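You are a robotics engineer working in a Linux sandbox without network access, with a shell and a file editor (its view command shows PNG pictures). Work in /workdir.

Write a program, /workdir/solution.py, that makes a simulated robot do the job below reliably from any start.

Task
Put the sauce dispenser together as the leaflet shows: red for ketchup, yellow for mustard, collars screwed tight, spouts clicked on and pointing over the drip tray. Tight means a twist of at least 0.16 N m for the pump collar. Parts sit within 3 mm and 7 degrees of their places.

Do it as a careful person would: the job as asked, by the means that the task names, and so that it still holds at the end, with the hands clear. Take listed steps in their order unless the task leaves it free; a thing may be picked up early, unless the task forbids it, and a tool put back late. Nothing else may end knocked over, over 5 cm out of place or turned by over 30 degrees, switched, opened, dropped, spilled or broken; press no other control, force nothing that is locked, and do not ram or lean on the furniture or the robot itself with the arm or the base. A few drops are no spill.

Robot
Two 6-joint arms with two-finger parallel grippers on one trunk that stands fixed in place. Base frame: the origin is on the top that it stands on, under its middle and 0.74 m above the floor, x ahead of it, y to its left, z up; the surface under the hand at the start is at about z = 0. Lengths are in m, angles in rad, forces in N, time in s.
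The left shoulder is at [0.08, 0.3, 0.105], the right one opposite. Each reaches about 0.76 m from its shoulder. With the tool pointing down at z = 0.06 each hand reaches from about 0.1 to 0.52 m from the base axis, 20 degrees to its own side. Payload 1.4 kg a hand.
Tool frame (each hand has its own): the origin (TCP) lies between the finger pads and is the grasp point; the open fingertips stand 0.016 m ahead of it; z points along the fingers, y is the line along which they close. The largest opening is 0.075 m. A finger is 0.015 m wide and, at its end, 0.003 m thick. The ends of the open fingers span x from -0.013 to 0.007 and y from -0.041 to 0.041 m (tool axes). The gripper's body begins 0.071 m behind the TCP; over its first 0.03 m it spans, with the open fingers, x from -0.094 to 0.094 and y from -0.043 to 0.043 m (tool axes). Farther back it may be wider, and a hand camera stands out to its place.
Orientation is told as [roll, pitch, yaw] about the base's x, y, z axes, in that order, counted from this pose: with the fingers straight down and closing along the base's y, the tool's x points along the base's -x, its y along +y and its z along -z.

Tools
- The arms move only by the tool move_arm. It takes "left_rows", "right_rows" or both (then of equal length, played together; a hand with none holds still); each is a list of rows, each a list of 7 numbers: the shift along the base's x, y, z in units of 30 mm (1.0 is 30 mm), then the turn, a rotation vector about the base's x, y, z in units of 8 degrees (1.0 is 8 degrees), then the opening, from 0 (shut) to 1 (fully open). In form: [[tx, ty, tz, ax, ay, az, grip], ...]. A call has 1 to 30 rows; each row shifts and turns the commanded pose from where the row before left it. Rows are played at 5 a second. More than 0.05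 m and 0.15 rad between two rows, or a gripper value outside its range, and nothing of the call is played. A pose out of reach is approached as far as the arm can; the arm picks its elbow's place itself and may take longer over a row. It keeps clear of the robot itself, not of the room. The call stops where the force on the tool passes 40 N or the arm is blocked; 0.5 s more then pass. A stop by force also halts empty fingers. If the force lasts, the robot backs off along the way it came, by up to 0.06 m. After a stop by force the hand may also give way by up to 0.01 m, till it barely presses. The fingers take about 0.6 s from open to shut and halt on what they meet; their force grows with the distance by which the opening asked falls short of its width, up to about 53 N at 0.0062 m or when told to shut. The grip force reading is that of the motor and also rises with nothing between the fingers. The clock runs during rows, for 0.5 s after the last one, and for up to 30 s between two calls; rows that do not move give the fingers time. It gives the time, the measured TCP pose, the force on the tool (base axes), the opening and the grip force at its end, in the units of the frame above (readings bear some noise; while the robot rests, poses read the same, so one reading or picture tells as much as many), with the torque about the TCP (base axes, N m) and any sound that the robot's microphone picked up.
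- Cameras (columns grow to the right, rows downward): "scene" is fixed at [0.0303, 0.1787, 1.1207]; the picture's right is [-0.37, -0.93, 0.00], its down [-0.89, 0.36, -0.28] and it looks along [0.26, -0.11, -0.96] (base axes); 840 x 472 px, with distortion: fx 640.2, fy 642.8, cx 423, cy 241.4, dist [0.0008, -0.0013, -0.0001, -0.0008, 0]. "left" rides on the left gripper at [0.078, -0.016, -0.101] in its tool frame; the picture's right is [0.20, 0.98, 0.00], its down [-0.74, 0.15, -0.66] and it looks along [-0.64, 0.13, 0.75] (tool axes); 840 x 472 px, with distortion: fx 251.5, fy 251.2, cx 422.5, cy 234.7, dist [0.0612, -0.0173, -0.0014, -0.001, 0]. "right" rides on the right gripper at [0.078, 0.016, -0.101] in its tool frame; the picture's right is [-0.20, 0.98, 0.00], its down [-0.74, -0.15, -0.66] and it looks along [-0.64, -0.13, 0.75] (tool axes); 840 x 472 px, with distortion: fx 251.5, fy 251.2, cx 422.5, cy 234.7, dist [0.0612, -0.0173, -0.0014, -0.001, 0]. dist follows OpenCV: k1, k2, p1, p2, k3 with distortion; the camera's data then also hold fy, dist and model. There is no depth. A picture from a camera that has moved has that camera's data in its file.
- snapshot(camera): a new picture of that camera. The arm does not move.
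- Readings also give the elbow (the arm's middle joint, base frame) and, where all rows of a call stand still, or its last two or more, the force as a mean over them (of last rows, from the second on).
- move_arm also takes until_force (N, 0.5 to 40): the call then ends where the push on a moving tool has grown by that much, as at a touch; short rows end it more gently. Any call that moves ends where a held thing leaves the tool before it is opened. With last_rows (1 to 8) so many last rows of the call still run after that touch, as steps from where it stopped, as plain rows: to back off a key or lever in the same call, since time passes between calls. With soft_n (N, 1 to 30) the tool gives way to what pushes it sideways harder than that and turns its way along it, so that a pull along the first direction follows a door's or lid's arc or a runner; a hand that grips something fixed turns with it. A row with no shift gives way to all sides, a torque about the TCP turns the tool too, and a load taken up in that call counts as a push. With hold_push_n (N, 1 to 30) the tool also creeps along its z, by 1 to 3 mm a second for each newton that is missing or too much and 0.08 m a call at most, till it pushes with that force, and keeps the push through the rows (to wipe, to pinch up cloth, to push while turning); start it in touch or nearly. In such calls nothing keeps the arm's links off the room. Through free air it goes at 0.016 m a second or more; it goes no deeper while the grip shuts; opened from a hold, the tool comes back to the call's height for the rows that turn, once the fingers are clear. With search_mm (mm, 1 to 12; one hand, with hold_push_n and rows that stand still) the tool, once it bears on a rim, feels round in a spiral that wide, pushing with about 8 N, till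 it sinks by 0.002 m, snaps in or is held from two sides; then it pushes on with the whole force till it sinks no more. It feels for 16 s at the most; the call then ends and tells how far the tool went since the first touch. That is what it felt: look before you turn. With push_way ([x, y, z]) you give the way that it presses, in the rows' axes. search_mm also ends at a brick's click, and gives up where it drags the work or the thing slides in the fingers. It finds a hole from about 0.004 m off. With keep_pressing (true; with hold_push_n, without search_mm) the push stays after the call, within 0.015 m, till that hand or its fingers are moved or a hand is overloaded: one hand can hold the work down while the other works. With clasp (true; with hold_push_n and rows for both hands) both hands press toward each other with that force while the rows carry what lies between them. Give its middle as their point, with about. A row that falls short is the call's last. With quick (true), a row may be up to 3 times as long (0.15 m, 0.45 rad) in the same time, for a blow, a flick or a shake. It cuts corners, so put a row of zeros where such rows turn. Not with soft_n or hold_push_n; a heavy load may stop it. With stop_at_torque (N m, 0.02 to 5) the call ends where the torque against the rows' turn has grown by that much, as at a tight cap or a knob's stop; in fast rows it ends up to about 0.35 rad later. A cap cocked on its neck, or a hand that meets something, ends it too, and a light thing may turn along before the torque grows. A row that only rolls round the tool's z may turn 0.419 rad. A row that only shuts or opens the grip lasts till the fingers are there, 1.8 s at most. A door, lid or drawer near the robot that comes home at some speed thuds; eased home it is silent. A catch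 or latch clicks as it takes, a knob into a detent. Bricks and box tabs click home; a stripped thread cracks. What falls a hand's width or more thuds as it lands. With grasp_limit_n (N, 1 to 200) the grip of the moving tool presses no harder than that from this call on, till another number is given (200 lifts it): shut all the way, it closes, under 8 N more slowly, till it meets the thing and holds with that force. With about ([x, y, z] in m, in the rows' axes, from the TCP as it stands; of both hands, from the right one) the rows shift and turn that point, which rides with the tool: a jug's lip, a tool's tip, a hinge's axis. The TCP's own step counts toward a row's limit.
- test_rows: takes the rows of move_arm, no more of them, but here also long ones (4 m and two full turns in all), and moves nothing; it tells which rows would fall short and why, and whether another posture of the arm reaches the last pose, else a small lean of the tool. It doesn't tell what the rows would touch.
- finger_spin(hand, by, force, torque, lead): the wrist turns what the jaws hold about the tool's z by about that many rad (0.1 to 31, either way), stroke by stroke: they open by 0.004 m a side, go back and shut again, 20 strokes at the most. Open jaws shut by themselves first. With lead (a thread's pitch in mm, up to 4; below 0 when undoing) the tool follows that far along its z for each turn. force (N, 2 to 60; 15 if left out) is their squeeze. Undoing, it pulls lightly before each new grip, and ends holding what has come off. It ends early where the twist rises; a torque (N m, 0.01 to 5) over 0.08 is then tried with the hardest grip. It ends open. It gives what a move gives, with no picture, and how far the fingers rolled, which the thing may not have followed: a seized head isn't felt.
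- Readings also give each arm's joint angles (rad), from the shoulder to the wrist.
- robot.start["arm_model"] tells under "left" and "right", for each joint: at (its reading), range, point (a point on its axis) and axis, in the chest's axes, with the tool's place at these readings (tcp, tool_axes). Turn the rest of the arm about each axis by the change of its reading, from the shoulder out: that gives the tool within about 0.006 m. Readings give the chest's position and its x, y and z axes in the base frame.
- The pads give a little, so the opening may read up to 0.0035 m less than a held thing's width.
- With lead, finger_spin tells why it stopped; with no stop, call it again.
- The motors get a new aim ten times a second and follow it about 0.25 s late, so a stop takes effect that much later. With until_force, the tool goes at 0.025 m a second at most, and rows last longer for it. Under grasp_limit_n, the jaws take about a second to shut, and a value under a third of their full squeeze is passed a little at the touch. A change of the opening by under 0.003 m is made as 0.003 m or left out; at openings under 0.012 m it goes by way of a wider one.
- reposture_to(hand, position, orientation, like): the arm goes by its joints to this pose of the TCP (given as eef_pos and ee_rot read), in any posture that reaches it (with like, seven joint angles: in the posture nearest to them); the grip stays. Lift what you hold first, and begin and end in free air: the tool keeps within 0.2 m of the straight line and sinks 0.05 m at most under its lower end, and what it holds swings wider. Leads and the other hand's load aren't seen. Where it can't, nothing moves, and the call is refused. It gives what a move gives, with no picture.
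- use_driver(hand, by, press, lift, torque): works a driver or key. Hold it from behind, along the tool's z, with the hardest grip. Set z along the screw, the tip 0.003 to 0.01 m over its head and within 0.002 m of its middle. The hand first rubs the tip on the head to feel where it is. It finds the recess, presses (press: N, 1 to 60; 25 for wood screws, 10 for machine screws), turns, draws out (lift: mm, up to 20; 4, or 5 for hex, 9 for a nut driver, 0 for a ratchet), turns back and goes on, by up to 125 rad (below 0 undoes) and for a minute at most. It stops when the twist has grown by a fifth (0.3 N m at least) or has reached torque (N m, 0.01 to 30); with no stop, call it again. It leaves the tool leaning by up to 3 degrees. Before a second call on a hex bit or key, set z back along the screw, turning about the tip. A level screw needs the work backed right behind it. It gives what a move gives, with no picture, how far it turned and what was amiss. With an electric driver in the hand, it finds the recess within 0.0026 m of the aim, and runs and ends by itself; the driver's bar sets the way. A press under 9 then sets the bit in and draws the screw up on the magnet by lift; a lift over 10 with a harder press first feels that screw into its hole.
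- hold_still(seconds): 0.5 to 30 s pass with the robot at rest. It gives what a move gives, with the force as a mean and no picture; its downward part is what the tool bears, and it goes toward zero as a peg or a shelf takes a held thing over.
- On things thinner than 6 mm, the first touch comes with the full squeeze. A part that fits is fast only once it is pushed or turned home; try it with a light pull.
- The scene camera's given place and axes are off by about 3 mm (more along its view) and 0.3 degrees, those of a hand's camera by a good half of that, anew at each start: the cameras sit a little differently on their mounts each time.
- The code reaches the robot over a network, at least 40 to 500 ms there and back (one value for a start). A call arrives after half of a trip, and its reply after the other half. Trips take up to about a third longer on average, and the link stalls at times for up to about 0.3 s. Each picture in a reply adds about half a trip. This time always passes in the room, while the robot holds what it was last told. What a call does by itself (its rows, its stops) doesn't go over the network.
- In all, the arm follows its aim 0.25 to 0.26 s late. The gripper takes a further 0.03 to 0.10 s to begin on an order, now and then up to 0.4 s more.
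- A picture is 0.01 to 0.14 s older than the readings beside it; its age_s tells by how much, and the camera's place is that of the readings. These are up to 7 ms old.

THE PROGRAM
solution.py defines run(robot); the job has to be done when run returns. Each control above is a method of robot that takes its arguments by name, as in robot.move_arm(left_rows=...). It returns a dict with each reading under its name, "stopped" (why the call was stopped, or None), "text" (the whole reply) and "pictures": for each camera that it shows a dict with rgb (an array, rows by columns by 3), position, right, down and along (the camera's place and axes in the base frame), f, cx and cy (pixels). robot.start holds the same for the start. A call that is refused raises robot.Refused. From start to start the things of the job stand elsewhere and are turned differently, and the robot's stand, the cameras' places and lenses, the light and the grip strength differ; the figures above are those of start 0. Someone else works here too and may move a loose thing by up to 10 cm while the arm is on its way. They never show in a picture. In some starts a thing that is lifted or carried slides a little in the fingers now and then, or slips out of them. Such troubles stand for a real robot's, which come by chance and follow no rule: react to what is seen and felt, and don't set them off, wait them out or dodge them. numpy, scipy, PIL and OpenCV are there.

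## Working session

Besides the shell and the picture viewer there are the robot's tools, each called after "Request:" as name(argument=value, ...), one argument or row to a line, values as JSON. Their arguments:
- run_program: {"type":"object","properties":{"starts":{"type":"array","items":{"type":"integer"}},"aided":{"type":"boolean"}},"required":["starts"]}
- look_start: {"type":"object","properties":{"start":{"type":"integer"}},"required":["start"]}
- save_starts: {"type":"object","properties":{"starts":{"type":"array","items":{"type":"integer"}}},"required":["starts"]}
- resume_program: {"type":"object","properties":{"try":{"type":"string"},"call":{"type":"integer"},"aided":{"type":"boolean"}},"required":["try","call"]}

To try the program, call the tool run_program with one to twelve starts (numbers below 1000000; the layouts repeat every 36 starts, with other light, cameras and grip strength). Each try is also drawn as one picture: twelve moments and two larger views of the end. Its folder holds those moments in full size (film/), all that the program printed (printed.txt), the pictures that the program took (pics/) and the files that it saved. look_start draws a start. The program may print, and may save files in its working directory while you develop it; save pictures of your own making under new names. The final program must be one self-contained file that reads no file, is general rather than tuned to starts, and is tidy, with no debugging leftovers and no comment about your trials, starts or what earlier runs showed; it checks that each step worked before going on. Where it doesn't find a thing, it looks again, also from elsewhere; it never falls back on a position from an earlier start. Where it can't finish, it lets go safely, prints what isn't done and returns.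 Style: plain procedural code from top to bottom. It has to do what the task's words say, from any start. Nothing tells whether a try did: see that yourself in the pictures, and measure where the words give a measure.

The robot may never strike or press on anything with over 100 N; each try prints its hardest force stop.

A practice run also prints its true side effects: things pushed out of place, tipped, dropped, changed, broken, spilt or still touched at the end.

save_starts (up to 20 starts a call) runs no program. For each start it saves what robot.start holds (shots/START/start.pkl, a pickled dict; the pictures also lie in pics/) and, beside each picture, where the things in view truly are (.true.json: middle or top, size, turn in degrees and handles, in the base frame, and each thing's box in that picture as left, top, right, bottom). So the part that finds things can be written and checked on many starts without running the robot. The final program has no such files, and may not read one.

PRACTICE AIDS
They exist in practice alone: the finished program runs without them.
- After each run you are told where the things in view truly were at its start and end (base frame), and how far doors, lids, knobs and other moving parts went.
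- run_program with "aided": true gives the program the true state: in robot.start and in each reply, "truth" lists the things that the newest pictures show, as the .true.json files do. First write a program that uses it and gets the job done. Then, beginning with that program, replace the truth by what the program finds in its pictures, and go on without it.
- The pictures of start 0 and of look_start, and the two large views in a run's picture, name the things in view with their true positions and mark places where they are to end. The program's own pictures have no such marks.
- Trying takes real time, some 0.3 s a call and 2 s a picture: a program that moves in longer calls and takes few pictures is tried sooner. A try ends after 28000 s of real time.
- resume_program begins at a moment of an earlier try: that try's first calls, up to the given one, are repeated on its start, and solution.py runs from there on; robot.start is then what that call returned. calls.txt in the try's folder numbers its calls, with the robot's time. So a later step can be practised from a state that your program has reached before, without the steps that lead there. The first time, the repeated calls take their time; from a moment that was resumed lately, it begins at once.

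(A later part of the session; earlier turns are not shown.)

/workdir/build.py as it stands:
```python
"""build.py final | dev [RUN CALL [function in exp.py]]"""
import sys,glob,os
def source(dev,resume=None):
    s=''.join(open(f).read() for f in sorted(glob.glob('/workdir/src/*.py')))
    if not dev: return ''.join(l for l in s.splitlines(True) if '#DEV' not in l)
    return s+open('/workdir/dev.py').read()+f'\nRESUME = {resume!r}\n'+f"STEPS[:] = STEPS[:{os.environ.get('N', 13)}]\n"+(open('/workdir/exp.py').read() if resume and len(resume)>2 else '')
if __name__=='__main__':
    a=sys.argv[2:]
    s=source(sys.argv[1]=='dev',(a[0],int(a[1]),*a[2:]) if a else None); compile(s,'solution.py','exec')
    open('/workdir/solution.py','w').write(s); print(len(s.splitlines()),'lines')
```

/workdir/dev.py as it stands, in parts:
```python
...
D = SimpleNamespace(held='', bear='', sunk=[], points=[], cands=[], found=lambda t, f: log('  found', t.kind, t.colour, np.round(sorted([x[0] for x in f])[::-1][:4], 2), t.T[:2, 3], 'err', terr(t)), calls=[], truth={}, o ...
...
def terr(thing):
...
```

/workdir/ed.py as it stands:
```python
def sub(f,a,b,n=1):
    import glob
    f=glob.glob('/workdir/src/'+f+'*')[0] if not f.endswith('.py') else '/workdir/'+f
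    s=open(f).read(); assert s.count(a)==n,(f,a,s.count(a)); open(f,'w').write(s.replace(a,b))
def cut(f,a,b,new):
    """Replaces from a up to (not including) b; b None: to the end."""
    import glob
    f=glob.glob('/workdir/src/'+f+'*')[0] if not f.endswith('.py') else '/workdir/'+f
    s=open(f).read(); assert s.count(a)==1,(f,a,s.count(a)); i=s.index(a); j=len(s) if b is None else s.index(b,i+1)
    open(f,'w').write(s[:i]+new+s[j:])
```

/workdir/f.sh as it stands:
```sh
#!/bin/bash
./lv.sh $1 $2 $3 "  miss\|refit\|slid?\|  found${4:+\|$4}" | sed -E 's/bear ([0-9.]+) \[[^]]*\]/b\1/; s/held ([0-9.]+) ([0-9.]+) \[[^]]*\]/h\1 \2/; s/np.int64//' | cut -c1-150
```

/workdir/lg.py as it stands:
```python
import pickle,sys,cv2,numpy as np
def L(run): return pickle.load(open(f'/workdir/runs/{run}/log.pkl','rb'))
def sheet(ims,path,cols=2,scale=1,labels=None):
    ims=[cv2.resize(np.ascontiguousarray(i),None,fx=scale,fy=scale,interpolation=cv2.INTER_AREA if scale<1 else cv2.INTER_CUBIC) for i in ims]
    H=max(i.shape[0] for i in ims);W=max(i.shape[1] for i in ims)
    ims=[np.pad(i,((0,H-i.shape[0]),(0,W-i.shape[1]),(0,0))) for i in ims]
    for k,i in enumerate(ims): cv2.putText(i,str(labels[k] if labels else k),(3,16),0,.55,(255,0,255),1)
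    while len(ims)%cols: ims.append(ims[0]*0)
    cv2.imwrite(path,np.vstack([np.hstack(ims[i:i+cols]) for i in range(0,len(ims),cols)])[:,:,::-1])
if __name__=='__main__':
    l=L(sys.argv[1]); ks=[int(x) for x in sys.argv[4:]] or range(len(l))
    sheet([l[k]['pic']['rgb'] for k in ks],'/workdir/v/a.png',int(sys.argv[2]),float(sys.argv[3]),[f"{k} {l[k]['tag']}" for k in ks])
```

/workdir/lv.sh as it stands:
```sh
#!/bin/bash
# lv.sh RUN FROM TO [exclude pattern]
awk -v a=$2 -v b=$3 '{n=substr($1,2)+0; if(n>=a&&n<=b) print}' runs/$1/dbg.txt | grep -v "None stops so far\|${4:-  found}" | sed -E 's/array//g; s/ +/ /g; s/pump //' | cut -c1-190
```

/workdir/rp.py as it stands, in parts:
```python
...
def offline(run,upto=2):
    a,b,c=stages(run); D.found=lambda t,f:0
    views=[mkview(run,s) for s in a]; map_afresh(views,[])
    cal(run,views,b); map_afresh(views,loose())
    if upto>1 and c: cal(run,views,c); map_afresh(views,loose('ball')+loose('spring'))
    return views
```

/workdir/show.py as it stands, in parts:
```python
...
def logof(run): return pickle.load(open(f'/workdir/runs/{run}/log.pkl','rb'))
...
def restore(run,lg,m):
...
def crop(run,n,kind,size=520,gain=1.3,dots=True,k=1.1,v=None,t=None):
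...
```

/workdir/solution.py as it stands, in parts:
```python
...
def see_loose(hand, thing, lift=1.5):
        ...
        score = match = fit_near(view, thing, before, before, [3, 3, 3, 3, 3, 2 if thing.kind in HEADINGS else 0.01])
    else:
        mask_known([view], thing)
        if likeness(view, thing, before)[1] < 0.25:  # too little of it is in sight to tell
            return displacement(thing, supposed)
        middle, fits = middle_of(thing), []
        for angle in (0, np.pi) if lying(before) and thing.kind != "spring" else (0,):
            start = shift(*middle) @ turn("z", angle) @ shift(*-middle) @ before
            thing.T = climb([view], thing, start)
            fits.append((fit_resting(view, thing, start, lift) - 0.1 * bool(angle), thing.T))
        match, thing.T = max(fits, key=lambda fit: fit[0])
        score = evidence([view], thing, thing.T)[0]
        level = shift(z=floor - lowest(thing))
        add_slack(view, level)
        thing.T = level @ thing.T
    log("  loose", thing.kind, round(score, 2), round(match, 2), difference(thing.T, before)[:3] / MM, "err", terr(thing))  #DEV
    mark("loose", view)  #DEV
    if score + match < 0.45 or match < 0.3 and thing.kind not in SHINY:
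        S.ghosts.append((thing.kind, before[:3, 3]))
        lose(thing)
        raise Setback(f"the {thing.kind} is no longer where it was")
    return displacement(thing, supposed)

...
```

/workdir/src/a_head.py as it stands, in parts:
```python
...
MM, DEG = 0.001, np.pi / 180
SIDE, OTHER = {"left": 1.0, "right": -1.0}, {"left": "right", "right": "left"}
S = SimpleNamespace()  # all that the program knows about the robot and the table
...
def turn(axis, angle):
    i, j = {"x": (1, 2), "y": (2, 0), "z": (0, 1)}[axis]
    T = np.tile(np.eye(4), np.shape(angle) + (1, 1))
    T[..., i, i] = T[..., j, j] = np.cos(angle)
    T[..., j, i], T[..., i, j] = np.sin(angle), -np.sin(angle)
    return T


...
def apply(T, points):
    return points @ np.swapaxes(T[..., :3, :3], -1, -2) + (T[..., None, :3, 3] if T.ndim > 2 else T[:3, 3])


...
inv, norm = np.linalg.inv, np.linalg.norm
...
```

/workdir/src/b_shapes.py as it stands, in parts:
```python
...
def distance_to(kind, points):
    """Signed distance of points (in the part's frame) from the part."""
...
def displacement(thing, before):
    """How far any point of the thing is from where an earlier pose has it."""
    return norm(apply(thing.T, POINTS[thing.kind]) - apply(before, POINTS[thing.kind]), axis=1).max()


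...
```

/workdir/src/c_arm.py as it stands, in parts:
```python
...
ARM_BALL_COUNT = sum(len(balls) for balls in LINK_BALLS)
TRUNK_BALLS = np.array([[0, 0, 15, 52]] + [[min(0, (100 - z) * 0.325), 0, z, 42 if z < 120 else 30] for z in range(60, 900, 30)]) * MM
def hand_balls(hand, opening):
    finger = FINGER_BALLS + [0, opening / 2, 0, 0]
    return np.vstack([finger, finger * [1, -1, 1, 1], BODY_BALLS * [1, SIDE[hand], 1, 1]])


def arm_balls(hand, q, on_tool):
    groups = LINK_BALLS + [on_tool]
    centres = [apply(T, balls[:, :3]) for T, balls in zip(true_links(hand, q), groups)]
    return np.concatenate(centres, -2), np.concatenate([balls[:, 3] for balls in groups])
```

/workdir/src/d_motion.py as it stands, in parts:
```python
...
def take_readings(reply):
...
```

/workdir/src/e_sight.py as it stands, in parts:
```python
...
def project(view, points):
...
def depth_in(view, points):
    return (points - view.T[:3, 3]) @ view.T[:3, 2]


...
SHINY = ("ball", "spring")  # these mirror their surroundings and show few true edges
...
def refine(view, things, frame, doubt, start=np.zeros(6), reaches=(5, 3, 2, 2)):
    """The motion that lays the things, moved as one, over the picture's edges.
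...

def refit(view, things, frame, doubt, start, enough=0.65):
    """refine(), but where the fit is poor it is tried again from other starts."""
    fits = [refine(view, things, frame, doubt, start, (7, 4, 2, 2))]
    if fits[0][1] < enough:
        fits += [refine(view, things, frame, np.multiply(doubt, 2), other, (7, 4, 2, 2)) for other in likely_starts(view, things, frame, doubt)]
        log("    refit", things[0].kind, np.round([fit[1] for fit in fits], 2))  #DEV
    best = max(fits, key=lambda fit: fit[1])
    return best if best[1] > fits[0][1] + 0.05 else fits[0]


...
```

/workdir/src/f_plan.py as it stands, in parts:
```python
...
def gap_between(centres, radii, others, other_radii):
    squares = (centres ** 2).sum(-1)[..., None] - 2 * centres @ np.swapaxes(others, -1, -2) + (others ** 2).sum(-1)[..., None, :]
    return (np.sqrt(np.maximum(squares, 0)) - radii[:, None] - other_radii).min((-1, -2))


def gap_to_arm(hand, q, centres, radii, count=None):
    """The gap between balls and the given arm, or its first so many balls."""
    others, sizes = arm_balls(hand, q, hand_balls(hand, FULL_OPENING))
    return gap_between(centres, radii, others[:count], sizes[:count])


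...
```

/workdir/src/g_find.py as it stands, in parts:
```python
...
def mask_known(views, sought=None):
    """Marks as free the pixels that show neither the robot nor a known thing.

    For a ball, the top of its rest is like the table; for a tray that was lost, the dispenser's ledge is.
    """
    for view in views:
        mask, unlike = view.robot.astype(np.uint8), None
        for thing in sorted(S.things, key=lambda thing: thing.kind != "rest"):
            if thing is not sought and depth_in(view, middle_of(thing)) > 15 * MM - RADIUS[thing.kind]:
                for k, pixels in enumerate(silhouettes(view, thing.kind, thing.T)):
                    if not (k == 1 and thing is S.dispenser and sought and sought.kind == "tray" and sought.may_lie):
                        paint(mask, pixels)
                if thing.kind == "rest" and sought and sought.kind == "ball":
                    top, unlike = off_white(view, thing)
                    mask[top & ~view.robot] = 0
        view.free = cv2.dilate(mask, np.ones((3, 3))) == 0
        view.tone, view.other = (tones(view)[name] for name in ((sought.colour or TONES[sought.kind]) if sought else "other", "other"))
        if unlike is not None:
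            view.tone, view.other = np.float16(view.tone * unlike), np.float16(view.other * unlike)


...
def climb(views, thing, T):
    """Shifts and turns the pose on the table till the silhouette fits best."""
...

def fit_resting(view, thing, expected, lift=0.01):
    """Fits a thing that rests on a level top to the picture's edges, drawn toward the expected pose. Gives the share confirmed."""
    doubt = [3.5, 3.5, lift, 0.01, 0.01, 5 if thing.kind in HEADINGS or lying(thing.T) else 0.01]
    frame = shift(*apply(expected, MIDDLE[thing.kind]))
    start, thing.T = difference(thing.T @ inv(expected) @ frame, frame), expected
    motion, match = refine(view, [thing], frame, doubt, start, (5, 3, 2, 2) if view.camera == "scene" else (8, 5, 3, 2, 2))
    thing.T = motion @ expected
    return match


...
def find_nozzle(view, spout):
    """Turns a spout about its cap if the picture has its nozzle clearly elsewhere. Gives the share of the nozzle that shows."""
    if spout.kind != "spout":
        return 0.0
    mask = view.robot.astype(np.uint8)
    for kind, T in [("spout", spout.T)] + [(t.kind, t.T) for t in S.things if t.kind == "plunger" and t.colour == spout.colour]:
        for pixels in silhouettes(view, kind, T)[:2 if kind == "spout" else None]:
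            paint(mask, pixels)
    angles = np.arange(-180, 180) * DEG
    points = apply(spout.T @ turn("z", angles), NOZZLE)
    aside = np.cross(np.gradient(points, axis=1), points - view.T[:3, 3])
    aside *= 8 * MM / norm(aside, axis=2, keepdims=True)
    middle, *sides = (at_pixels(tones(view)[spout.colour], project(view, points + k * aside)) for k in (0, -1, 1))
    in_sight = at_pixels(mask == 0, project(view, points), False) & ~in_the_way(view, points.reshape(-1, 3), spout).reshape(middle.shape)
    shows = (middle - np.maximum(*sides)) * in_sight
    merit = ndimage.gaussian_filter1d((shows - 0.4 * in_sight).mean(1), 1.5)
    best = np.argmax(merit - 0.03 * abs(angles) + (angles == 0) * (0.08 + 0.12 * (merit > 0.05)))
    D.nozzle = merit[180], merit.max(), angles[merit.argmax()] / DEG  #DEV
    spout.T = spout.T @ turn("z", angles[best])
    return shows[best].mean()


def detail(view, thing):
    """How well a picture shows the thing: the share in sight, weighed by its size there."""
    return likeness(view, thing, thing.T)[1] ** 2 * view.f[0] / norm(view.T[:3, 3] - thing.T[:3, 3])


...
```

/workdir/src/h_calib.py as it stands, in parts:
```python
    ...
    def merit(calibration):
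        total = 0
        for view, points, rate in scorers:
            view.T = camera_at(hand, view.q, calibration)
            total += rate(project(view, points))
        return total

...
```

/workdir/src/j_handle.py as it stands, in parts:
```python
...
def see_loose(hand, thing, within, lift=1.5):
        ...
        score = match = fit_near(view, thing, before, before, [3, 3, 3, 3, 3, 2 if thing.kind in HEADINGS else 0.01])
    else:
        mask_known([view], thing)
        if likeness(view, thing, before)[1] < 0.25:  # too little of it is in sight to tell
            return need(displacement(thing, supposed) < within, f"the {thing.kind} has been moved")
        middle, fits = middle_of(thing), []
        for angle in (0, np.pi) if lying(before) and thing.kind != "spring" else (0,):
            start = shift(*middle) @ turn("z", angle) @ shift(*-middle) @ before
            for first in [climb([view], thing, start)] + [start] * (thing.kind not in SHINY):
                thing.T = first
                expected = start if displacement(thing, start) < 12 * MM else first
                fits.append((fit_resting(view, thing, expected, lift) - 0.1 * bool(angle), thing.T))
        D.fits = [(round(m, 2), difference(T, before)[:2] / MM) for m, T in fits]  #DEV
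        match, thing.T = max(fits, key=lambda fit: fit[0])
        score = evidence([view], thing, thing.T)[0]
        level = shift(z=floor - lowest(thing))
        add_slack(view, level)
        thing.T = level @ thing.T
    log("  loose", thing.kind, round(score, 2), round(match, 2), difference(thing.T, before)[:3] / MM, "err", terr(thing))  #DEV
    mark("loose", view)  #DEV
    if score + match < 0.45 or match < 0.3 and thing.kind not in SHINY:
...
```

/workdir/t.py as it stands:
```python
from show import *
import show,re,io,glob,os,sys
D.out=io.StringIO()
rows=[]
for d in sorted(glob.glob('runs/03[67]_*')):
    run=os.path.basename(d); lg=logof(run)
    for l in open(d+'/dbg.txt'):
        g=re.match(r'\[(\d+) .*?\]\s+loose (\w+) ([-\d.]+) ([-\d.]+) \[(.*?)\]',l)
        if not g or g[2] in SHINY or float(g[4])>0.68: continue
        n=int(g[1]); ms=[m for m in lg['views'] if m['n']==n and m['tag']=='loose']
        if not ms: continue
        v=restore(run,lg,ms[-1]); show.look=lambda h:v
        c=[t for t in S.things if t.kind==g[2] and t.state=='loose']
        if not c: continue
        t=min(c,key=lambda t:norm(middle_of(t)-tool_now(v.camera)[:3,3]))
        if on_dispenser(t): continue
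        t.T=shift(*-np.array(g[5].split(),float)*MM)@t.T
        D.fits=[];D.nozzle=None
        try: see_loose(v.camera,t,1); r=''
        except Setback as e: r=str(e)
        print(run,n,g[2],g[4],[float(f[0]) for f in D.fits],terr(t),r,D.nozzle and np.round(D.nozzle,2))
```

```bash
cd /workdir; cat > e.py <<'EOF'
from ed import *
sub('e','def refit(view, things, frame, doubt, start, enough=0.65):','def refit(view, things, frame, doubt, start, enough=0.65, reaches=(7, 4, 2, 2)):')
sub('e','fits = [refine(view, things, frame, doubt, start, (7, 4, 2, 2))]','fits = [refine(view, things, frame, doubt, start, reaches)]')
sub('e','np.multiply(doubt, 2), other, (7, 4, 2, 2))','np.multiply(doubt, 2), other, reaches)')
sub('g','def fit_resting(view, thing, expected, lift=0.01):','def fit_resting(view, thing, expected, lift=0.01, enough=0):')
sub('g','motion, match = refine(view, [thing], frame, doubt, start, (5, 3, 2, 2) if','motion, match = refit(view, [thing], frame, doubt, start, enough, (5, 3, 2, 2) if')
cut('j','''            for first in [climb(''','''        D.fits =''','''            thing.T = climb([view], thing, start)
            expected = start if displacement(thing, start) < 12 * MM else thing.T
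            fits.append((fit_resting(view, thing, expected, lift) - 0.1 * bool(angle), thing.T))
            if thing.kind not in SHINY:  # what lies behind it may have misled the climb
                thing.T = start
                fits.append((fit_resting(view, thing, start, lift, 0.55) - 0.1 * bool(angle), thing.T))
''')
EOF
python3 e.py; sed -i 's/float(g\[4\])>0.68/float(g[4])>0.56/' t.py; python3 t.py | cut -c1-150; cat > t3.py <<'EOF'
from show import *
import show
run='037_start75'; lg=logof(run)
for n in (953,957,965,974,981,985):
    m=[m for m in lg['views'] if m['n']==n][-1]; v=restore(run,lg,m)
    t=next(t for t in S.things if t.kind=='spout' and t.colour=='yellow')
    e=terr(t)[3]; T0=t.T@turn('z',-e*DEG)
    for d in (0,-3,3,40):
        t.T=T0@turn('z',d*DEG); s=find_nozzle(v,t); print(n,d,np.round(D.nozzle,2),round(s,2),terr(t)[3])
EOF
python3 t3.py
```

```text
036_start37 75 tray 0.51 [0.8, 0.68] [-1.   1.8  1.3 -0.5]  None
036_start38 142 tray 0.44 [0.39, 0.9] [-3.5  1.6  1.3 -0.1]  None
036_start38 241 barrel 0.55 [0.56, 0.56] [-1.2  0.9 -0.5]  None
036_start44 943 spout 0.32 [0.44, 0.57] [19.4 -2.6  0.  45.9]  [  0.33   0.53 -31.  ]
037_start45 165 barrel 0.23 [0.27, 0.89] [ 0.3  1.2 -0.5]  None
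037_start45 249 barrel 0.28 [0.34, 0.82] [ 0.9  3.  -0.5]  None
037_start45 332 barrel 0.44 [0.41, 0.87] [-3.   1.9 -0.5]  None
037_start52 75 tray 0.41 [0.75, 0.33] [12.9  7.1  1.3  0.8]  None
037_start52 84 tray 0.46 [0.82, 0.52] [2.2 5.1 1.3 0.6]  None
037_start52 216 tray 0.47 [0.74, 0.49] [20.8  2.   1.3 -0.1]  None
037_start52 319 tray 0.48 [0.11, 0.53] [-0.8 46.8  1.3 -0.2]  None
037_start52 322 tray 0.48 [0.45, 0.6] [-2.7 36.2  1.3 -0.1]  None
037_start52 422 tray 0.52 [0.73, 0.52] [13.3 18.   1.3  0.4]  None
037_start52 659 tray 0.53 [0.96, 0.52] [-1.3  2.3  1.3  0.1]  None
037_start52 771 tray 0.51 [0.85, 0.54] [ 0.3  2.   1.3 -0.6]  None
037_start75 981 spout 0.55 [0.69, 0.69] [-0.6 -0.4 -0.  -0.3]  [-0.15 -0.11  2.  ]
037_start84 150 barrel 0.29 [0.35, 0.89] [-0.1  0.7 -0.5]  None
037_start84 531 plunger 0.49 [0.5, 0.95] [-2.1 -1.   0. ]  None
953 0 [0.19 0.19 0.  ] 0.51 0.0
953 -3 [-0.04  0.19  3.  ] 0.51 0.0
953 3 [ 0.02  0.19 -3.  ] 0.51 0.0
953 40 [ -0.2    0.19 -40.  ] 0.51 0.0
957 0 [-0.19 -0.09 44.  ] 0.02 -0.0
957 -3 [-0.26 -0.09 47.  ] 0.0 44.0
957 3 [-0.17 -0.09 41.  ] 0.03 3.0
957 40 [-0.1  -0.09  4.  ] 0.0 40.0
965 0 [-0.24  0.   21.  ] 0.0 19.0
965 -3 [-0.19  0.   24.  ] 0.0 19.0
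965 3 [-0.23  0.   18.  ] 0.0 19.0
965 40 [ -0.33   0.   -19.  ] 0.0 25.0
974 0 [0.25 0.26 1.  ] 0.56 0.0
974 -3 [-0.24  0.26  4.  ] 0.56 1.0
974 3 [ 0.02  0.26 -2.  ] 0.56 1.0
974 40 [ -0.35   0.26 -39.  ] 0.56 1.0
981 0 [-0.12 -0.12 -1.  ] 0.03 -0.0
981 -3 [-0.14 -0.12  2.  ] 0.08 -3.0
981 3 [-0.17 -0.12 -4.  ] 0.08 3.0
981 40 [ -0.25  -0.12 -41.  ] 0.06 -1.0
985 0 [ 0.  0. -1.] 0.0 -0.0
985 -3 [-0.  0.  2.] 0.0 -3.0
985 3 [ 0.  0. -4.] 0.0 3.0
985 40 [ -0.23   0.   -41.  ] 0.0 28.0
```

```bash
cd /workdir; cat > e.py <<'EOF'
from ed import *
sub('g','''    best = np.argmax(merit - 0.03 * abs(angles) + (angles == 0) * (0.08 + 0.12 * (merit > 0.05)))
''','''    only_elsewhere = merit[len(angles) // 2] < 0.05 < merit.max()
    best = np.argmax(merit - 0.03 * abs(angles) + (angles == 0) * (0.08 if only_elsewhere else 0.24))
''')
EOF
python3 e.py; python3 t3.py | grep -v "^953\|^974"; ./f.sh 036_start44 895 960; ./f.sh 037_start84 1025 1075
```

```text
957 0 [-0.19 -0.09 44.  ] 0.02 -0.0
957 -3 [-0.26 -0.09 47.  ] -0.14 -3.0
957 3 [-0.17 -0.09 41.  ] 0.03 3.0
957 40 [-0.1  -0.09  4.  ] 0.0 40.0
965 0 [-0.24  0.   21.  ] -0.11 -0.0
965 -3 [-0.19  0.   24.  ] 0.11 -3.0
965 3 [-0.23  0.   18.  ] -0.09 3.0
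965 40 [ -0.33   0.   -19.  ] 0.0 25.0
981 0 [-0.12 -0.12 -1.  ] 0.03 -0.0
981 -3 [-0.14 -0.12  2.  ] 0.08 -3.0
981 3 [-0.17 -0.12 -4.  ] 0.08 3.0
981 40 [ -0.25  -0.12 -41.  ] 0.0 40.0
985 0 [ 0.  0. -1.] 0.0 -0.0
985 -3 [-0.  0.  2.] 0.0 -3.0
985 3 [ 0.  0. -4.] 0.0 3.0
985 40 [ -0.23   0.   -41.  ] 0.0 40.0
[896 1634s] seated 0.73 [-0.051 0.617 0.332 0.044 -0.13 -0.094] b0.73 ('spout', [0.349, 0.055, 0.178], 176.0, 0, [0.163, 0.193])
[898 1639s] aim scene True -1.0 ('spout', [0.349, 0.055, 0.178], 176.0, 0, [0.163, 0.193]) ('sauce dispenser', [0.288, 0.055, 0.052], 176.0, 0, [0.0, 
[898 1639s] DONE spout red
[899 1639s] PICK spout left 6.02 tilt 24 24 at [0.46 0.04] to [0.28 0.32 0. ] 
[903 1659s] loose spout 0.41 0.61 [ 0.023 -0.784 0. ] err [ -62.8 15.9 -0. -134.9]
[912 1671s] lifted 32.7 h0.49 0.74 err [ -63.7 15.4 1.7 -133.7]
[923 1691s] set down [27.1, 24.4, 22.2, 22.2, 22.1] [0.277 0.32 0.001]
[926 1695s] PICK spout left 1.2 tilt 24 24 at [0.277 0.32 ] to [0.225 0.028 0.164] 
[929 1702s] loose spout 0.57 0.62 [-0.413 1.382 0. ] err [-29.9 60.1 -0. 145. ]
[933 1712s] loose spout 0.6 0.65 [ 0.648 -2.505 0. ] err [ 5.9 38.4 -0. 71.8]
[933 1712s] SETBACK the hand can't get to the spout
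[937 1717s] PICK spout right 3.35 tilt 51 51 at [0.277 0.319] to [0.225 0.028 0.164] 
[941 1724s] NOTE move_arm None the right forearm leant on something, up to 8 N
[943 1733s] loose spout 0.51 0.32 [-1.107 6.879 0. ] err [ 7.8 27.6 -0. 40.9]
[943 1733s] SETBACK the hand can't get to the spout
[944 1733s] PICK spout left 3.15 tilt 0 0 at [0.276 0.326] to [0.28 0.24 0. ] 
[946 1744s] NOTE move_arm None the right forearm leant on something, up to 9 N
[951 1760s] loose spout 0.66 0.79 [ 1.462 -5.326 0. ] err [-1.4 1.2 0. -0.2]
[955 1768s] loose spout 0.68 0.83 [ 0.063 -1.379 0. ] err [-1.3 -0.2 0. -0.1]
[960 1774s] lifted 32.2 h0.46 0.83 err [-2.7 0.5 0.4 -0. ]
[1030 1548s] lined 1 4 0.6 b0.69 h0.57 0.63 rel (([2.2, 1.3, 3.3]), 5)
[1035 1553s] sunk True [201.0, 200.0, 199.4, 191.0] [ 0.085 -0.372 -9.456] [ 1.531 -1.011 -9.456]
[1036 1554s] lowered [-2.331 0.867 1.23 ] [2.1, -2.0, 3.4]
[1037 1555s] press 3 [3.2, -1.7, 10.2] 164.0 [-1.8 1.4 0.2 0.2]
[1038 1556s] press 6 [2.8, -1.1, 11.5] 162.8 [-2.3 0.6 0.1 0.2]
[1039 1557s] press 9 [1.7, -0.9, 14.2] 162.2 [-2.2 1.1 -0. 0.1]
[1040 1558s] press 12 [0.4, -0.1, 19.2] 161.5 [-1.8 1.1 0.1 0.1]
[1041 1559s] press 15 [0.6, -0.1, 21.6] 159.5 [-2.5 2.2 0.4 0.4]
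[1042 1560s] press 18 [-0.1, -0.7, 21.8] 159.3 [-2.8 2.6 0.1 0. ]
[1043 1562s] press 21 [-2.0, 1.6, 22.2] 156.3 [-2.2 1.2 0.4 0.4]
[1044 1562s] press 25 [0.0, -0.5, 23.9] 157.1 [-3.2 2.4 0.1 -0.1]
[1045 1564s] press 29 [-4.3, 4.4, 27.0] 154.2 [-2.2 1.3 0.5 0.4]
[1046 1565s] SETBACK the spout doesn't click on
[1058 1583s] set down [32.4, 28.9, 28.6, 28.5] [0.159 0.082 0.003]
[1061 1586s] PICK spout left 1.47 tilt 21 21 at [0.159 0.082] to [0.349 0.076 0.164] 
[1066 1592s] loose spout 0.65 0.75 [0.661 0.357 0. ] err [ 2.1 -0.2 -0. -0.4]
[1069 1596s] loose spout 0.66 0.65 [-0.005 0.066 0. ] err [ 2.1 -0.2 -0. -0.2]
[1073 1600s] lifted 32.5 h0.36 0.62 err [2.4 0.6 0. 0.2]
[1075 1606s] high b0.71 h0.60 0.61 rel (([1.5, 0. , 0.6]), 0) aim [0. 0. 0.]
```

```bash
cd /workdir; grep -h "NOTE" runs/03[3-7]_*/dbg.txt | grep -v "None stops so far" | sed -E 's/^\[[0-9]+ [0-9]+s\] +NOTE //; s/[-0-9.]+/#/g' | cut -c1-110 | sort | uniq -c | sort -rn | head -30; grep "leant on\|struck\|brushed\|bumped" runs/03[0-7]_*/dbg.txt | cut -c1-160 | head -30
```

```text
     36 move_arm None heard: snap
     22 move_arm stopped in row # (left hand): the held thing left the tool; the commanded pose is now the measured on
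     16 move_arm None the left tool went since the first touch: [#, #, #]
     13 move_arm None heard: thud
      9 move_arm stopped in row # (left hand): it sank and bears again, or is held from two sides; the commanded pose 
      9 move_arm None the right tool went since the first touch: [#, #, #]
      8 move_arm None left hand out of reach, approached as far as the arm can: row # (row #: the arm would meet the r
      3 move_arm stopped in row # (right hand): the held thing left the tool; the commanded pose is now the measured o
      2 move_arm None the right forearm leant on something, up to # N
      2 move_arm None the left forearm leant on something, up to # N
      1 reposture_to stopped (right hand): the force on the tool passed its limit at # N (the readings are from after 
      1 reposture_to stopped (left hand): the held thing left the tool; the commanded pose is now the measured one sto
      1 move_arm stopped in row # (right hand): it sank and bears again, or is held from two sides; the commanded pose
      1 move_arm stopped in row # (left hand): the force on the tool passed its limit at # N (the readings are from af
      1 move_arm None right hand out of reach, approached as far as the arm can: row # (row #: the arm can't take that
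runs/036_start44/dbg.txt:[941 1724s]   NOTE move_arm None the right forearm leant on something, up to 8 N
runs/036_start44/dbg.txt:[946 1744s]   NOTE move_arm None the right forearm leant on something, up to 9 N
runs/036_start48/dbg.txt:[707 1338s]   NOTE move_arm None the left forearm leant on something, up to 11 N
runs/036_start48/dbg.txt:[708 1344s]   NOTE move_arm None the left forearm leant on something, up to 7 N
```

```bash
cd /workdir; grep -n "spout" runs/036_start44/dbg.txt | head -20 | cut -c1-170; ls runs/036_start44; tail -5 runs/036_start44/printed.txt
```

```text
9:[14 23s]   found spout red [1.4  1.18 1.17 1.15] [0.159 0.264] err [-3.7  8.1 -0.  -1.2]
10:[14 23s]   found spout yellow [1.2  1.18 1.15 1.15] [0.456 0.044] err [ -65.6   17.5    0.  -129.5]
20:[14 23s] MAP [('spout', array([-3.7,  8.1, -0. , -1.2])), ('spout', array([ -65.6,   17.5,    0. , -129.5])), ('rest', None), ('collar', array([-2.2,  8.1, -0. ])), ('
29:[36 70s]   found spout red [1.39 1.38 1.08 1.08] [0.161 0.261] err [-2.3  5.2 -0.  -0.9]
30:[36 70s]   found spout yellow [1.23 1.21 1.2  1.2 ] [0.459 0.042] err [ -63.    16.9   -0.  -132.7]
40:[36 70s] MAP [('spout', array([ -63. ,   16.9,   -0. , -132.7]))] missing []
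47:[70 154s] MAP [('spout', array([ -62.8,   16.3,   -0. , -134.3]))] missing []
277:[825 1512s] PICK spout left 4.01 tilt 21 21 at [0.162 0.259] to [0.28 0.32 0.  ] 
278:[828 1529s]   loose spout 0.66 0.9 [-0.907 -1.64   0.   ] err [-2.5  1.5  0.  -1. ]
279:[832 1534s]   loose spout 0.57 0.76 [ 0.423 -0.161 -0.   ] err [-2.1  1.3  0.  -1.1]
284:[852 1568s] PICK spout left 1.41 tilt 27 27 at [0.277 0.318] to [0.344 0.02  0.164] 
285:[855 1577s]   loose spout 0.7 0.77 [ 1.606 -0.277  0.   ] err [-1.7 -2.  -0.   0.5]
286:[858 1581s]   loose spout 0.69 0.74 [ 0.332 -0.55   0.   ] err [-1.3 -2.5 -0.   0.4]
301:[896 1634s]   seated 0.73 [-0.051  0.617  0.332  0.044 -0.13  -0.094] bear 0.73 [ 0.7   -0.092  0.602 -0.076  0.171 -0.056] ('pump spout', [0.349, 0.055, 0.178], 176.
302:[898 1639s]   aim scene True -1.0 ('pump spout', [0.349, 0.055, 0.178], 176.0, 0, [0.163, 0.193]) ('sauce dispenser', [0.288, 0.055, 0.052], 176.0, 0, [0.0, 0.104])
303:[898 1639s] DONE spout red
304:[899 1639s] PICK spout left 6.02 tilt 24 24 at [0.46 0.04] to [0.28 0.32 0.  ] 
305:[903 1659s]   loose spout 0.41 0.61 [ 0.023 -0.784  0.   ] err [ -62.8   15.9   -0.  -134.9]
308:[914 1679s]     refit spout [0.33 0.19 0.24 0.22 0.24 0.35 0.35 0.35 0.23]
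310:[926 1695s] PICK spout left 1.2 tilt 24 24 at [0.277 0.32 ] to [0.225 0.028 0.164] 
calls.txt
dbg.txt
film
film.png
log.pkl
pics
printed.txt
solution.py
Setback: the spring is no longer where it was
Setback: the hand can't get to the spout
Setback: the hand can't get to the spout
The dispenser is put together.
```

```bash
cd /workdir; python3 show.py 036_start44 | cut -c1-400; python3 - <<'EOF'
from show import *
run='036_start44'; lg=logof(run); ims=[];lab=[]
ms=[m for m in lg['views'] if m['tag']=='survey']+[m for m in lg['views'] if m['n'] in(903,941,943)]
for m in ms:
    v=restore(run,lg,m); t=next(t for t in S.things if t.kind=='spout' and t.colour=='yellow')
    u=project(v,t.T[:3,3])
    if depth_in(v,t.T[:3,3])>0.02 and 0<u[0]<840 and 0<u[1]<472:
        ims.append(crop(run,m['n'],'spout',300,1.2,True,2.2,v,t)); lab.append(f"{m['n']} {m['camera']}")
sheet(ims,'v/a.png',5,1,lab)
EOF
```

```text
9:scene 14:scene 0:survey 9:survey 14:survey 17:survey 20:survey 23:survey 28:survey 31:survey 34:survey 39:survey 42:survey 45:survey 48:survey 51:survey 56:survey 59:survey 62:survey 65:survey 68:survey 75:loose 79:loose 87:held 90:high 96:hover 107:slid 124:seated 130:loose 133:loose 137:held 139:high 148:hover 161:seated 167:loose 171:loose 176:held 179:high 190:hover 203:seated 209:loose 218:
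```

View /workdir/v/a.png

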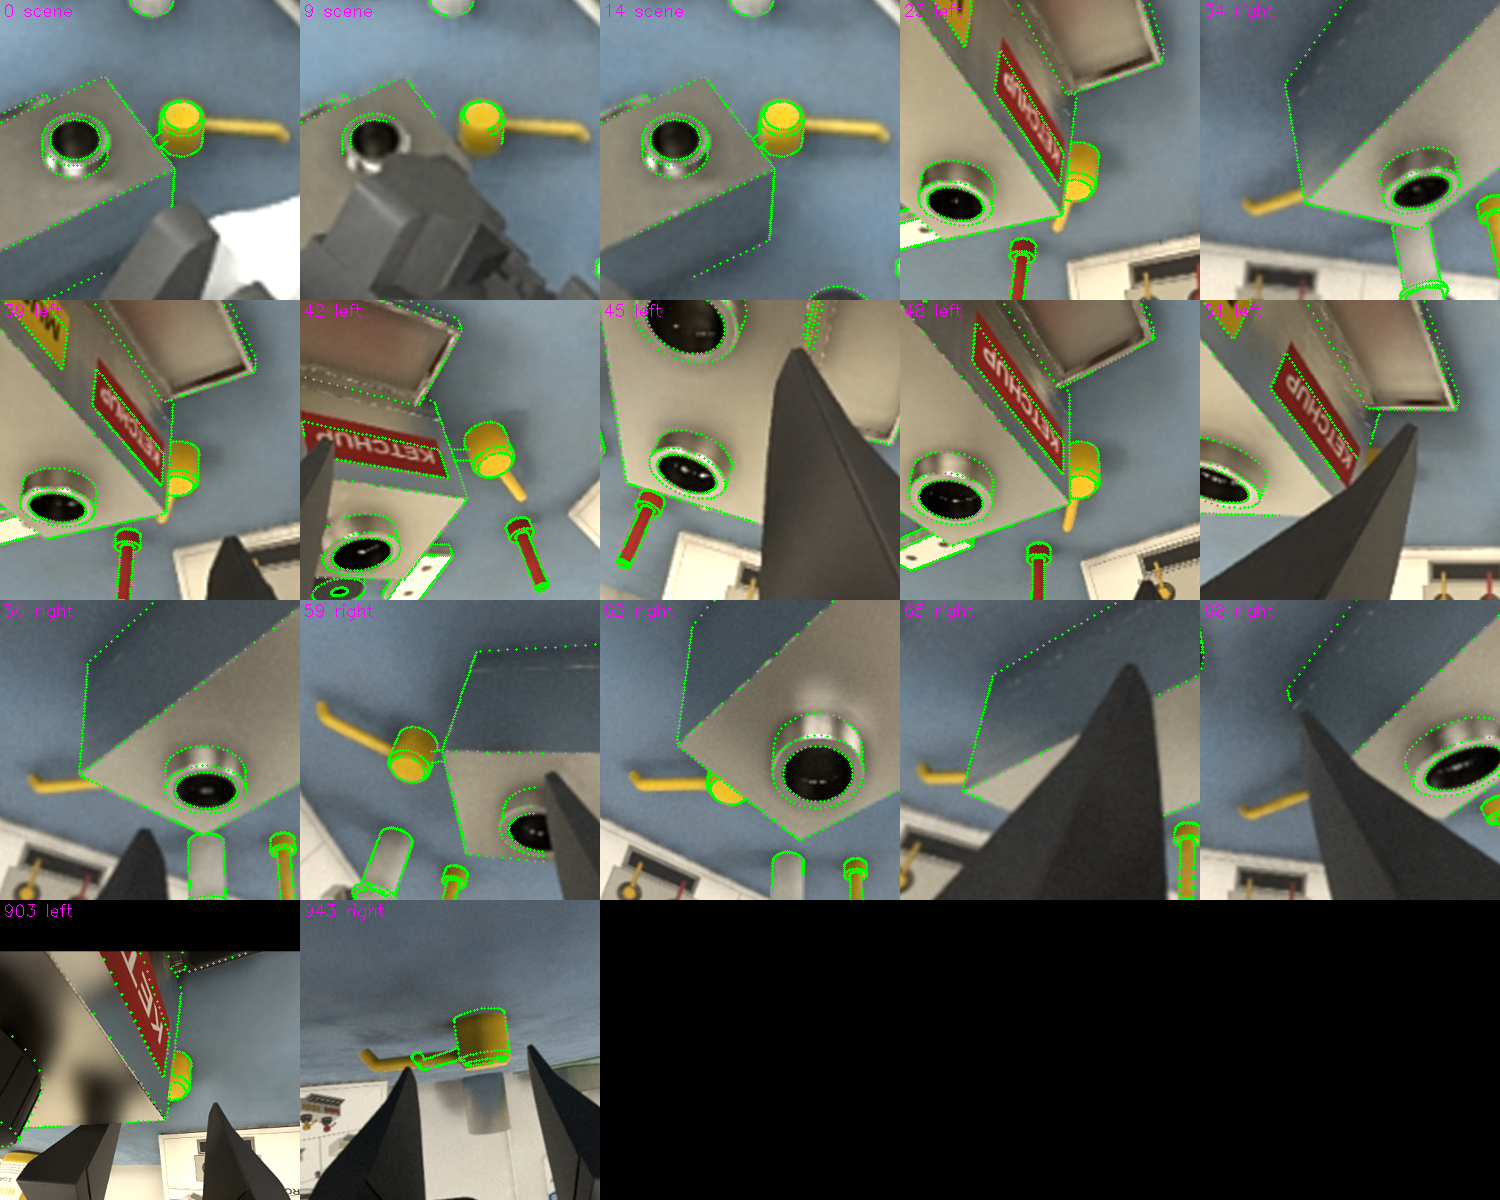

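```bash
cd /workdir; cat rp.py | head -60; cat maps.py | head -40; grep -h "MAP" runs/03[3-7]_*/dbg.txt | grep "^\[[67]" | grep -v "MAP \[\] missing \[\]" | cut -c1-200
```

```text
"""Offline replay of a try's survey pictures."""
from show import *
def shots(run):
    lg=logof(run); begin(RS(lg['calls'][0][2])); D.truth=lg['calls'][0][2].get('truth')
    out=[(0,'scene',lg['calls'][0][2],lg['calls'][0][2])]; last=lg['calls'][0][2]
    for c in lg['calls'][1:]:
        if not isinstance(c[2],dict): continue
        if 'left_ee_rot' in c[2]: last=c[2]
        if c[0]=='snapshot':
            cam=c[1]['camera']; out.append((c[2]['pictures'][cam]['rgb'],cam,c[2],last))
    return out
def mkview(run,s):
    n,cam,rep,last=s; take_readings(last); D.n=n
    p=dict(rep['pictures'][cam]); p['rgb']=rgb_of(run,n,cam); v=view_of(cam,p); v.rgb=p['rgb']
    for t in rep.get('truth') or []:
        if not any(t['name']==u['name'] and norm(np.subtract(t['centre'],u['centre']))<.01 for u in D.truth): D.truth=D.truth+[t]
    return v
def stages(run):
    """Pictures of the first and second calibration (by the log's call numbers)."""
    ns=[int(l.split()[0][1:]) for l in open(f'runs/{run}/dbg.txt') if '] calibration' in l]
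    sh=shots(run)
    return sh[:3],[s for s in sh[3:] if s[0]<=ns[0]],[s for s in sh[3:] if len(ns)>1 and ns[0]<s[0]<=ns[1]]
def cal(run,views,shs):
    for hand in SIDE:
        views+=[mkview(run,s) for s in shs if s[1]==hand]
        S.calibration[hand]=guess_wrist(hand,[v for v in views if v.camera==hand])
    m=adjust_all(views,(10,7,5,3,2,2)); print('cal',np.round(m,2))
def offline(run,upto=2):
    a,b,c=stages(run); D.found=lambda t,f:0
    views=[mkview(run,s) for s in a]; map_afresh(views,[])
    cal(run,views,b); map_afresh(views,loose())
    if upto>1 and c: cal(run,views,c); map_afresh(views,loose('ball')+loose('spring'))
    return views
import json,numpy as np,cv2
def draw(s,S=420):
    im=np.full((int(1.15*S),int(1.5*S),3),255,np.uint8)
    f=lambda x,y:(int((0.85-y)*S),int((0.95-x)*S))
    for y in (.3,-.3):
        cv2.circle(im,f(.06,y),int(.045*S),(0,0,0),-1)
        for r in (.15,.5,.6): cv2.circle(im,f(.06,y),int(r*S),(220,220,220),1)
    cv2.circle(im,f(0,0),int(.05*S),(90,0,0),-1)
    seen={}
    for c in ('scene','left','right'):
        for x in json.load(open(f'shots/{s}/pics/000_{c}.true.json'))['things']:
            seen[(x['name'],tuple(x['centre']))]=x
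    col={'sauce dispenser':(100,100,100),'drip tray':(0,0,0),'pump barrel':(200,150,0),'valve ball':(0,160,0),'pump spring':(200,0,200),'pump plunger':(0,0,255),'pump collar':(0,0,0),'pump spout':(0,140,255),'ball rest':(150,150,150)}
    for x in seen.values():
        a=np.radians(x['yaw']);u=np.array([np.cos(a),np.sin(a)]);v=np.array([-u[1],u[0]]);c=np.array(x['centre'][:2]);sx,sy,_=x['size']
        k=col.get(x['name'],(180,180,255))
        if abs(sx-sy)<.01: cv2.circle(im,f(*c),int(sx/2*S),k,-1)
        else:
            cv2.polylines(im,[np.array([f(*(c+i*sx/2*u+j*sy/2*v)) for i,j in((1,1),(1,-1),(-1,-1),(-1,1))])],True,k,2)
            cv2.line(im,f(*c),f(*(c-v*sy/2)),k,1)
    cv2.putText(im,str(s),(5,25),0,0.9,(0,0,255),2); cv2.rectangle(im,(0,0),(im.shape[1]-1,im.shape[0]-1),(0,0,0))
    return im
for k in range(3):
    ims=[draw(s,300) for s in range(k*12,k*12+12)]
    cv2.imwrite(f'v/m{k}.png',np.vstack([np.hstack(ims[i:i+4]) for i in range(0,12,4)]))
[70 146s] MAP [('ball', array([127. , 381. ,  -0.5]))] missing ['barrel']
[67 129s] MAP [] missing ['collar']
[70 159s] MAP [('spout', array([  0.1,  70. ,  -0. , 155.7])), ('spout', array([   7.8, -160. ,    0. ,   -1.7])), ('ball', array([ 55. , 197. ,  -0.5]))] missing []
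[70 154s] MAP [('spout', array([ -62.8,   16.3,   -0. , -134.3]))] missing []
```

```bash
cd /workdir; grep "MAP" runs/03[3-7]_*/dbg.txt | grep ":\[[67]" | grep -v "MAP \[\] missing \[\]" | cut -c1-60; cat > e.py <<'EOF'
from ed import *
sub('g','''        if thing.kind not in SHINY:
            view = max(views, key=lambda view: detail(view, thing))
''','''        for view in views:
            if view.camera == "scene":
                find_nozzle(view, thing)
        if thing.kind not in SHINY:
            view = max(views, key=lambda view: detail(view, thing))
''')
EOF
python3 e.py; cat > t3.py <<'EOF'
from rp import *
import sys,time
for run in sys.argv[1:]:
    t0=time.time(); offline(run); print(run,round(time.time()-t0),[terr(t) for t in S.things if t.kind=='spout'])
EOF
python3 t3.py 036_start44 036_start37 2>&1 | cut -c1-200 | grep -v "^cal\|refit"
```

```text
runs/036_start36/dbg.txt:[70 146s] MAP [('ball', array([127.
runs/036_start38/dbg.txt:[67 129s] MAP [] missing ['collar']
runs/036_start41/dbg.txt:[70 159s] MAP [('spout', array([  0
runs/036_start44/dbg.txt:[70 154s] MAP [('spout', array([ -6
[14 23s] MAP [('spout', array([-3.7,  8.1, -0. , -1.2])), ('spout', array([-5.6,  4.5,  0. , -0.8])), ('collar', array([-2.2,  8.1, -0. ])), ('barrel', array([-16. , -12.3,  -0.5])), ('ball', array([-
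[34 64s] MAP [] missing []
[68 148s] MAP [] missing []
036_start44 47 [array([-1.5,  3.2, -0. , -0.8]), array([-2.7,  1. , -0. , -0.5])]
[14 22s] MAP [('dispenser', array([12. ,  7.6, -0. ,  0.4])), ('tray', array([12.6,  9.6,  1.2, -0.5])), ('plunger', array([13.9,  9.2,  0. ])), ('plunger', array([13.1,  9.6, -0. ])), ('spout', array
[34 61s] MAP [('dispenser', array([ 8.3,  5.5, -0. ,  0.4])), ('tray', array([ 8.5,  7.2,  1.3, -0.8])), ('plunger', array([ 8.4, -1.6, -0. ])), ('plunger', array([7.8, 6.8, 0. ])), ('spout', array([ 
[68 138s] MAP [] missing []
036_start37 45 [array([ 2.7,  4. , -0. ,  0.4]), array([ 4.8,  4.1, -0. , -0.1])]
```

```bash
cd /workdir; python3 t3.py 036_start41 2>&1 | cut -c1-200 | tail -2; cat > t4.py <<'EOF'
from show import *
for run,n0,ns,hand in (('036_start44',943,range(938,948),'right'),('036_start48',None,range(704,711),'left')):
    lg=logof(run); m=[m for m in lg['views'] if m['n']<=(n0 or 707)][-1]; v=restore(run,lg,m)
    k=0
    for c in lg['calls'][1:]:
        if not isinstance(c[2],dict): continue
        k+=1
        if k in ns and 'left_ee_rot' in c[2]:
            S.held=dict.fromkeys(SIDE); take_readings(c[2]); S.slack={h:np.eye(4) for h in SIDE}
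            ce,r=arm_balls(hand,S.q[hand],hand_balls(hand,S.opening[hand])); ce,r=ce[:ARM_BALL_COUNT],r[:ARM_BALL_COUNT]
            g=[(distance_to(t.kind,apply(inv(t.T),ce))-r,t) for t in S.things]; gg,t=min(g,key=lambda x:x[0].min())
            print(run,k,c[0],t.kind,t.colour,gg.argmin(),round(gg.min()/MM,1),'other',round(gap_to_arm(OTHER[hand],S.q[OTHER[hand]],ce,r)/MM),'trunk',round(gap_between(ce,r,TRUNK_BALLS[:,:3],TRUNK_BALLS[:,3])/MM),S.q[hand].round(2),c[2][hand+'_force'])
EOF
python3 t4.py
```

```text
[68 153s] MAP [('spout', array([  0.1,  70. ,  -0. , 155.7]))] missing []
036_start41 49 [array([  0.1,  70. ,  -0. , 155.7]), array([3.8, 4. , 0. , 0.3])]
036_start44 938 move_arm dispenser None 2 262.1 other 215 trunk 92 [-0.89 -0.76  1.75  1.2  -0.01 -0.01] [-0.3, 0.2, 0.1]
036_start44 939 move_arm dispenser None 2 262.1 other 215 trunk 92 [-0.89 -0.76  1.75  1.2  -0.01 -0.01] [0.5, -0.3, -0.1]
036_start44 940 reposture_to dispenser None 2 262.1 other 215 trunk 92 [-0.89 -0.76  1.75  1.2  -0.01 -0.01] [-0.1, 0.2, 0.6]
036_start44 941 move_arm plunger yellow 10 137.0 other 64 trunk 93 [ 1.31  0.84  0.83  0.7  -0.4  -0.28] [-0.3, 0.4, 0.4]
036_start44 942 move_arm plunger yellow 10 98.3 other 58 trunk 84 [ 1.32  0.93  0.98  0.46 -0.4  -0.29] [0.2, -1.1, -0.3]
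036_start44 945 reposture_to plunger yellow 10 98.4 other 58 trunk 84 [ 1.32  0.93  0.98  0.45 -0.4  -0.29] [0.0, -0.2, -0.2]
036_start44 946 move_arm dispenser None 1 263.7 other 261 trunk 135 [-0.68 -0.62  1.66  1.16 -0.06 -0.04] [0.8, 1.3, 3.1]
036_start44 947 move_arm dispenser None 2 261.9 other 216 trunk 91 [-0.9  -0.76  1.74  1.2  -0.    0.01] [-1.2, -0.2, -0.2]
036_start48 704 move_arm spout red 11 117.5 other 469 trunk 210 [ 0.02  1.34  0.63 -0.12  0.06 -1.22] [3.2, -0.6, 1.4]
036_start48 705 move_arm spout red 11 116.9 other 469 trunk 210 [ 0.02  1.34  0.63 -0.13  0.06 -1.22] [-1.3, 1.3, 1.5]
036_start48 706 move_arm spout red 11 117.1 other 469 trunk 210 [ 0.02  1.34  0.63 -0.12  0.06 -1.22] [-0.7, -0.6, -0.5]
036_start48 707 move_arm spout red 11 84.3 other 474 trunk 207 [ 0.03  0.84  1.61 -0.59  0.07 -1.22] [7.3, 1.8, 2.0]
036_start48 708 move_arm spout red 11 107.9 other 474 trunk 207 [ 0.03  0.78  1.59 -0.5   0.07 -1.22] [2.5, -0.6, -0.5]
036_start48 710 move_arm spout red 0 322.1 other 440 trunk 214 [-0.16 -0.76  1.75  1.19  0.   -0.01] [-1.0, 1.8, -1.5]
```

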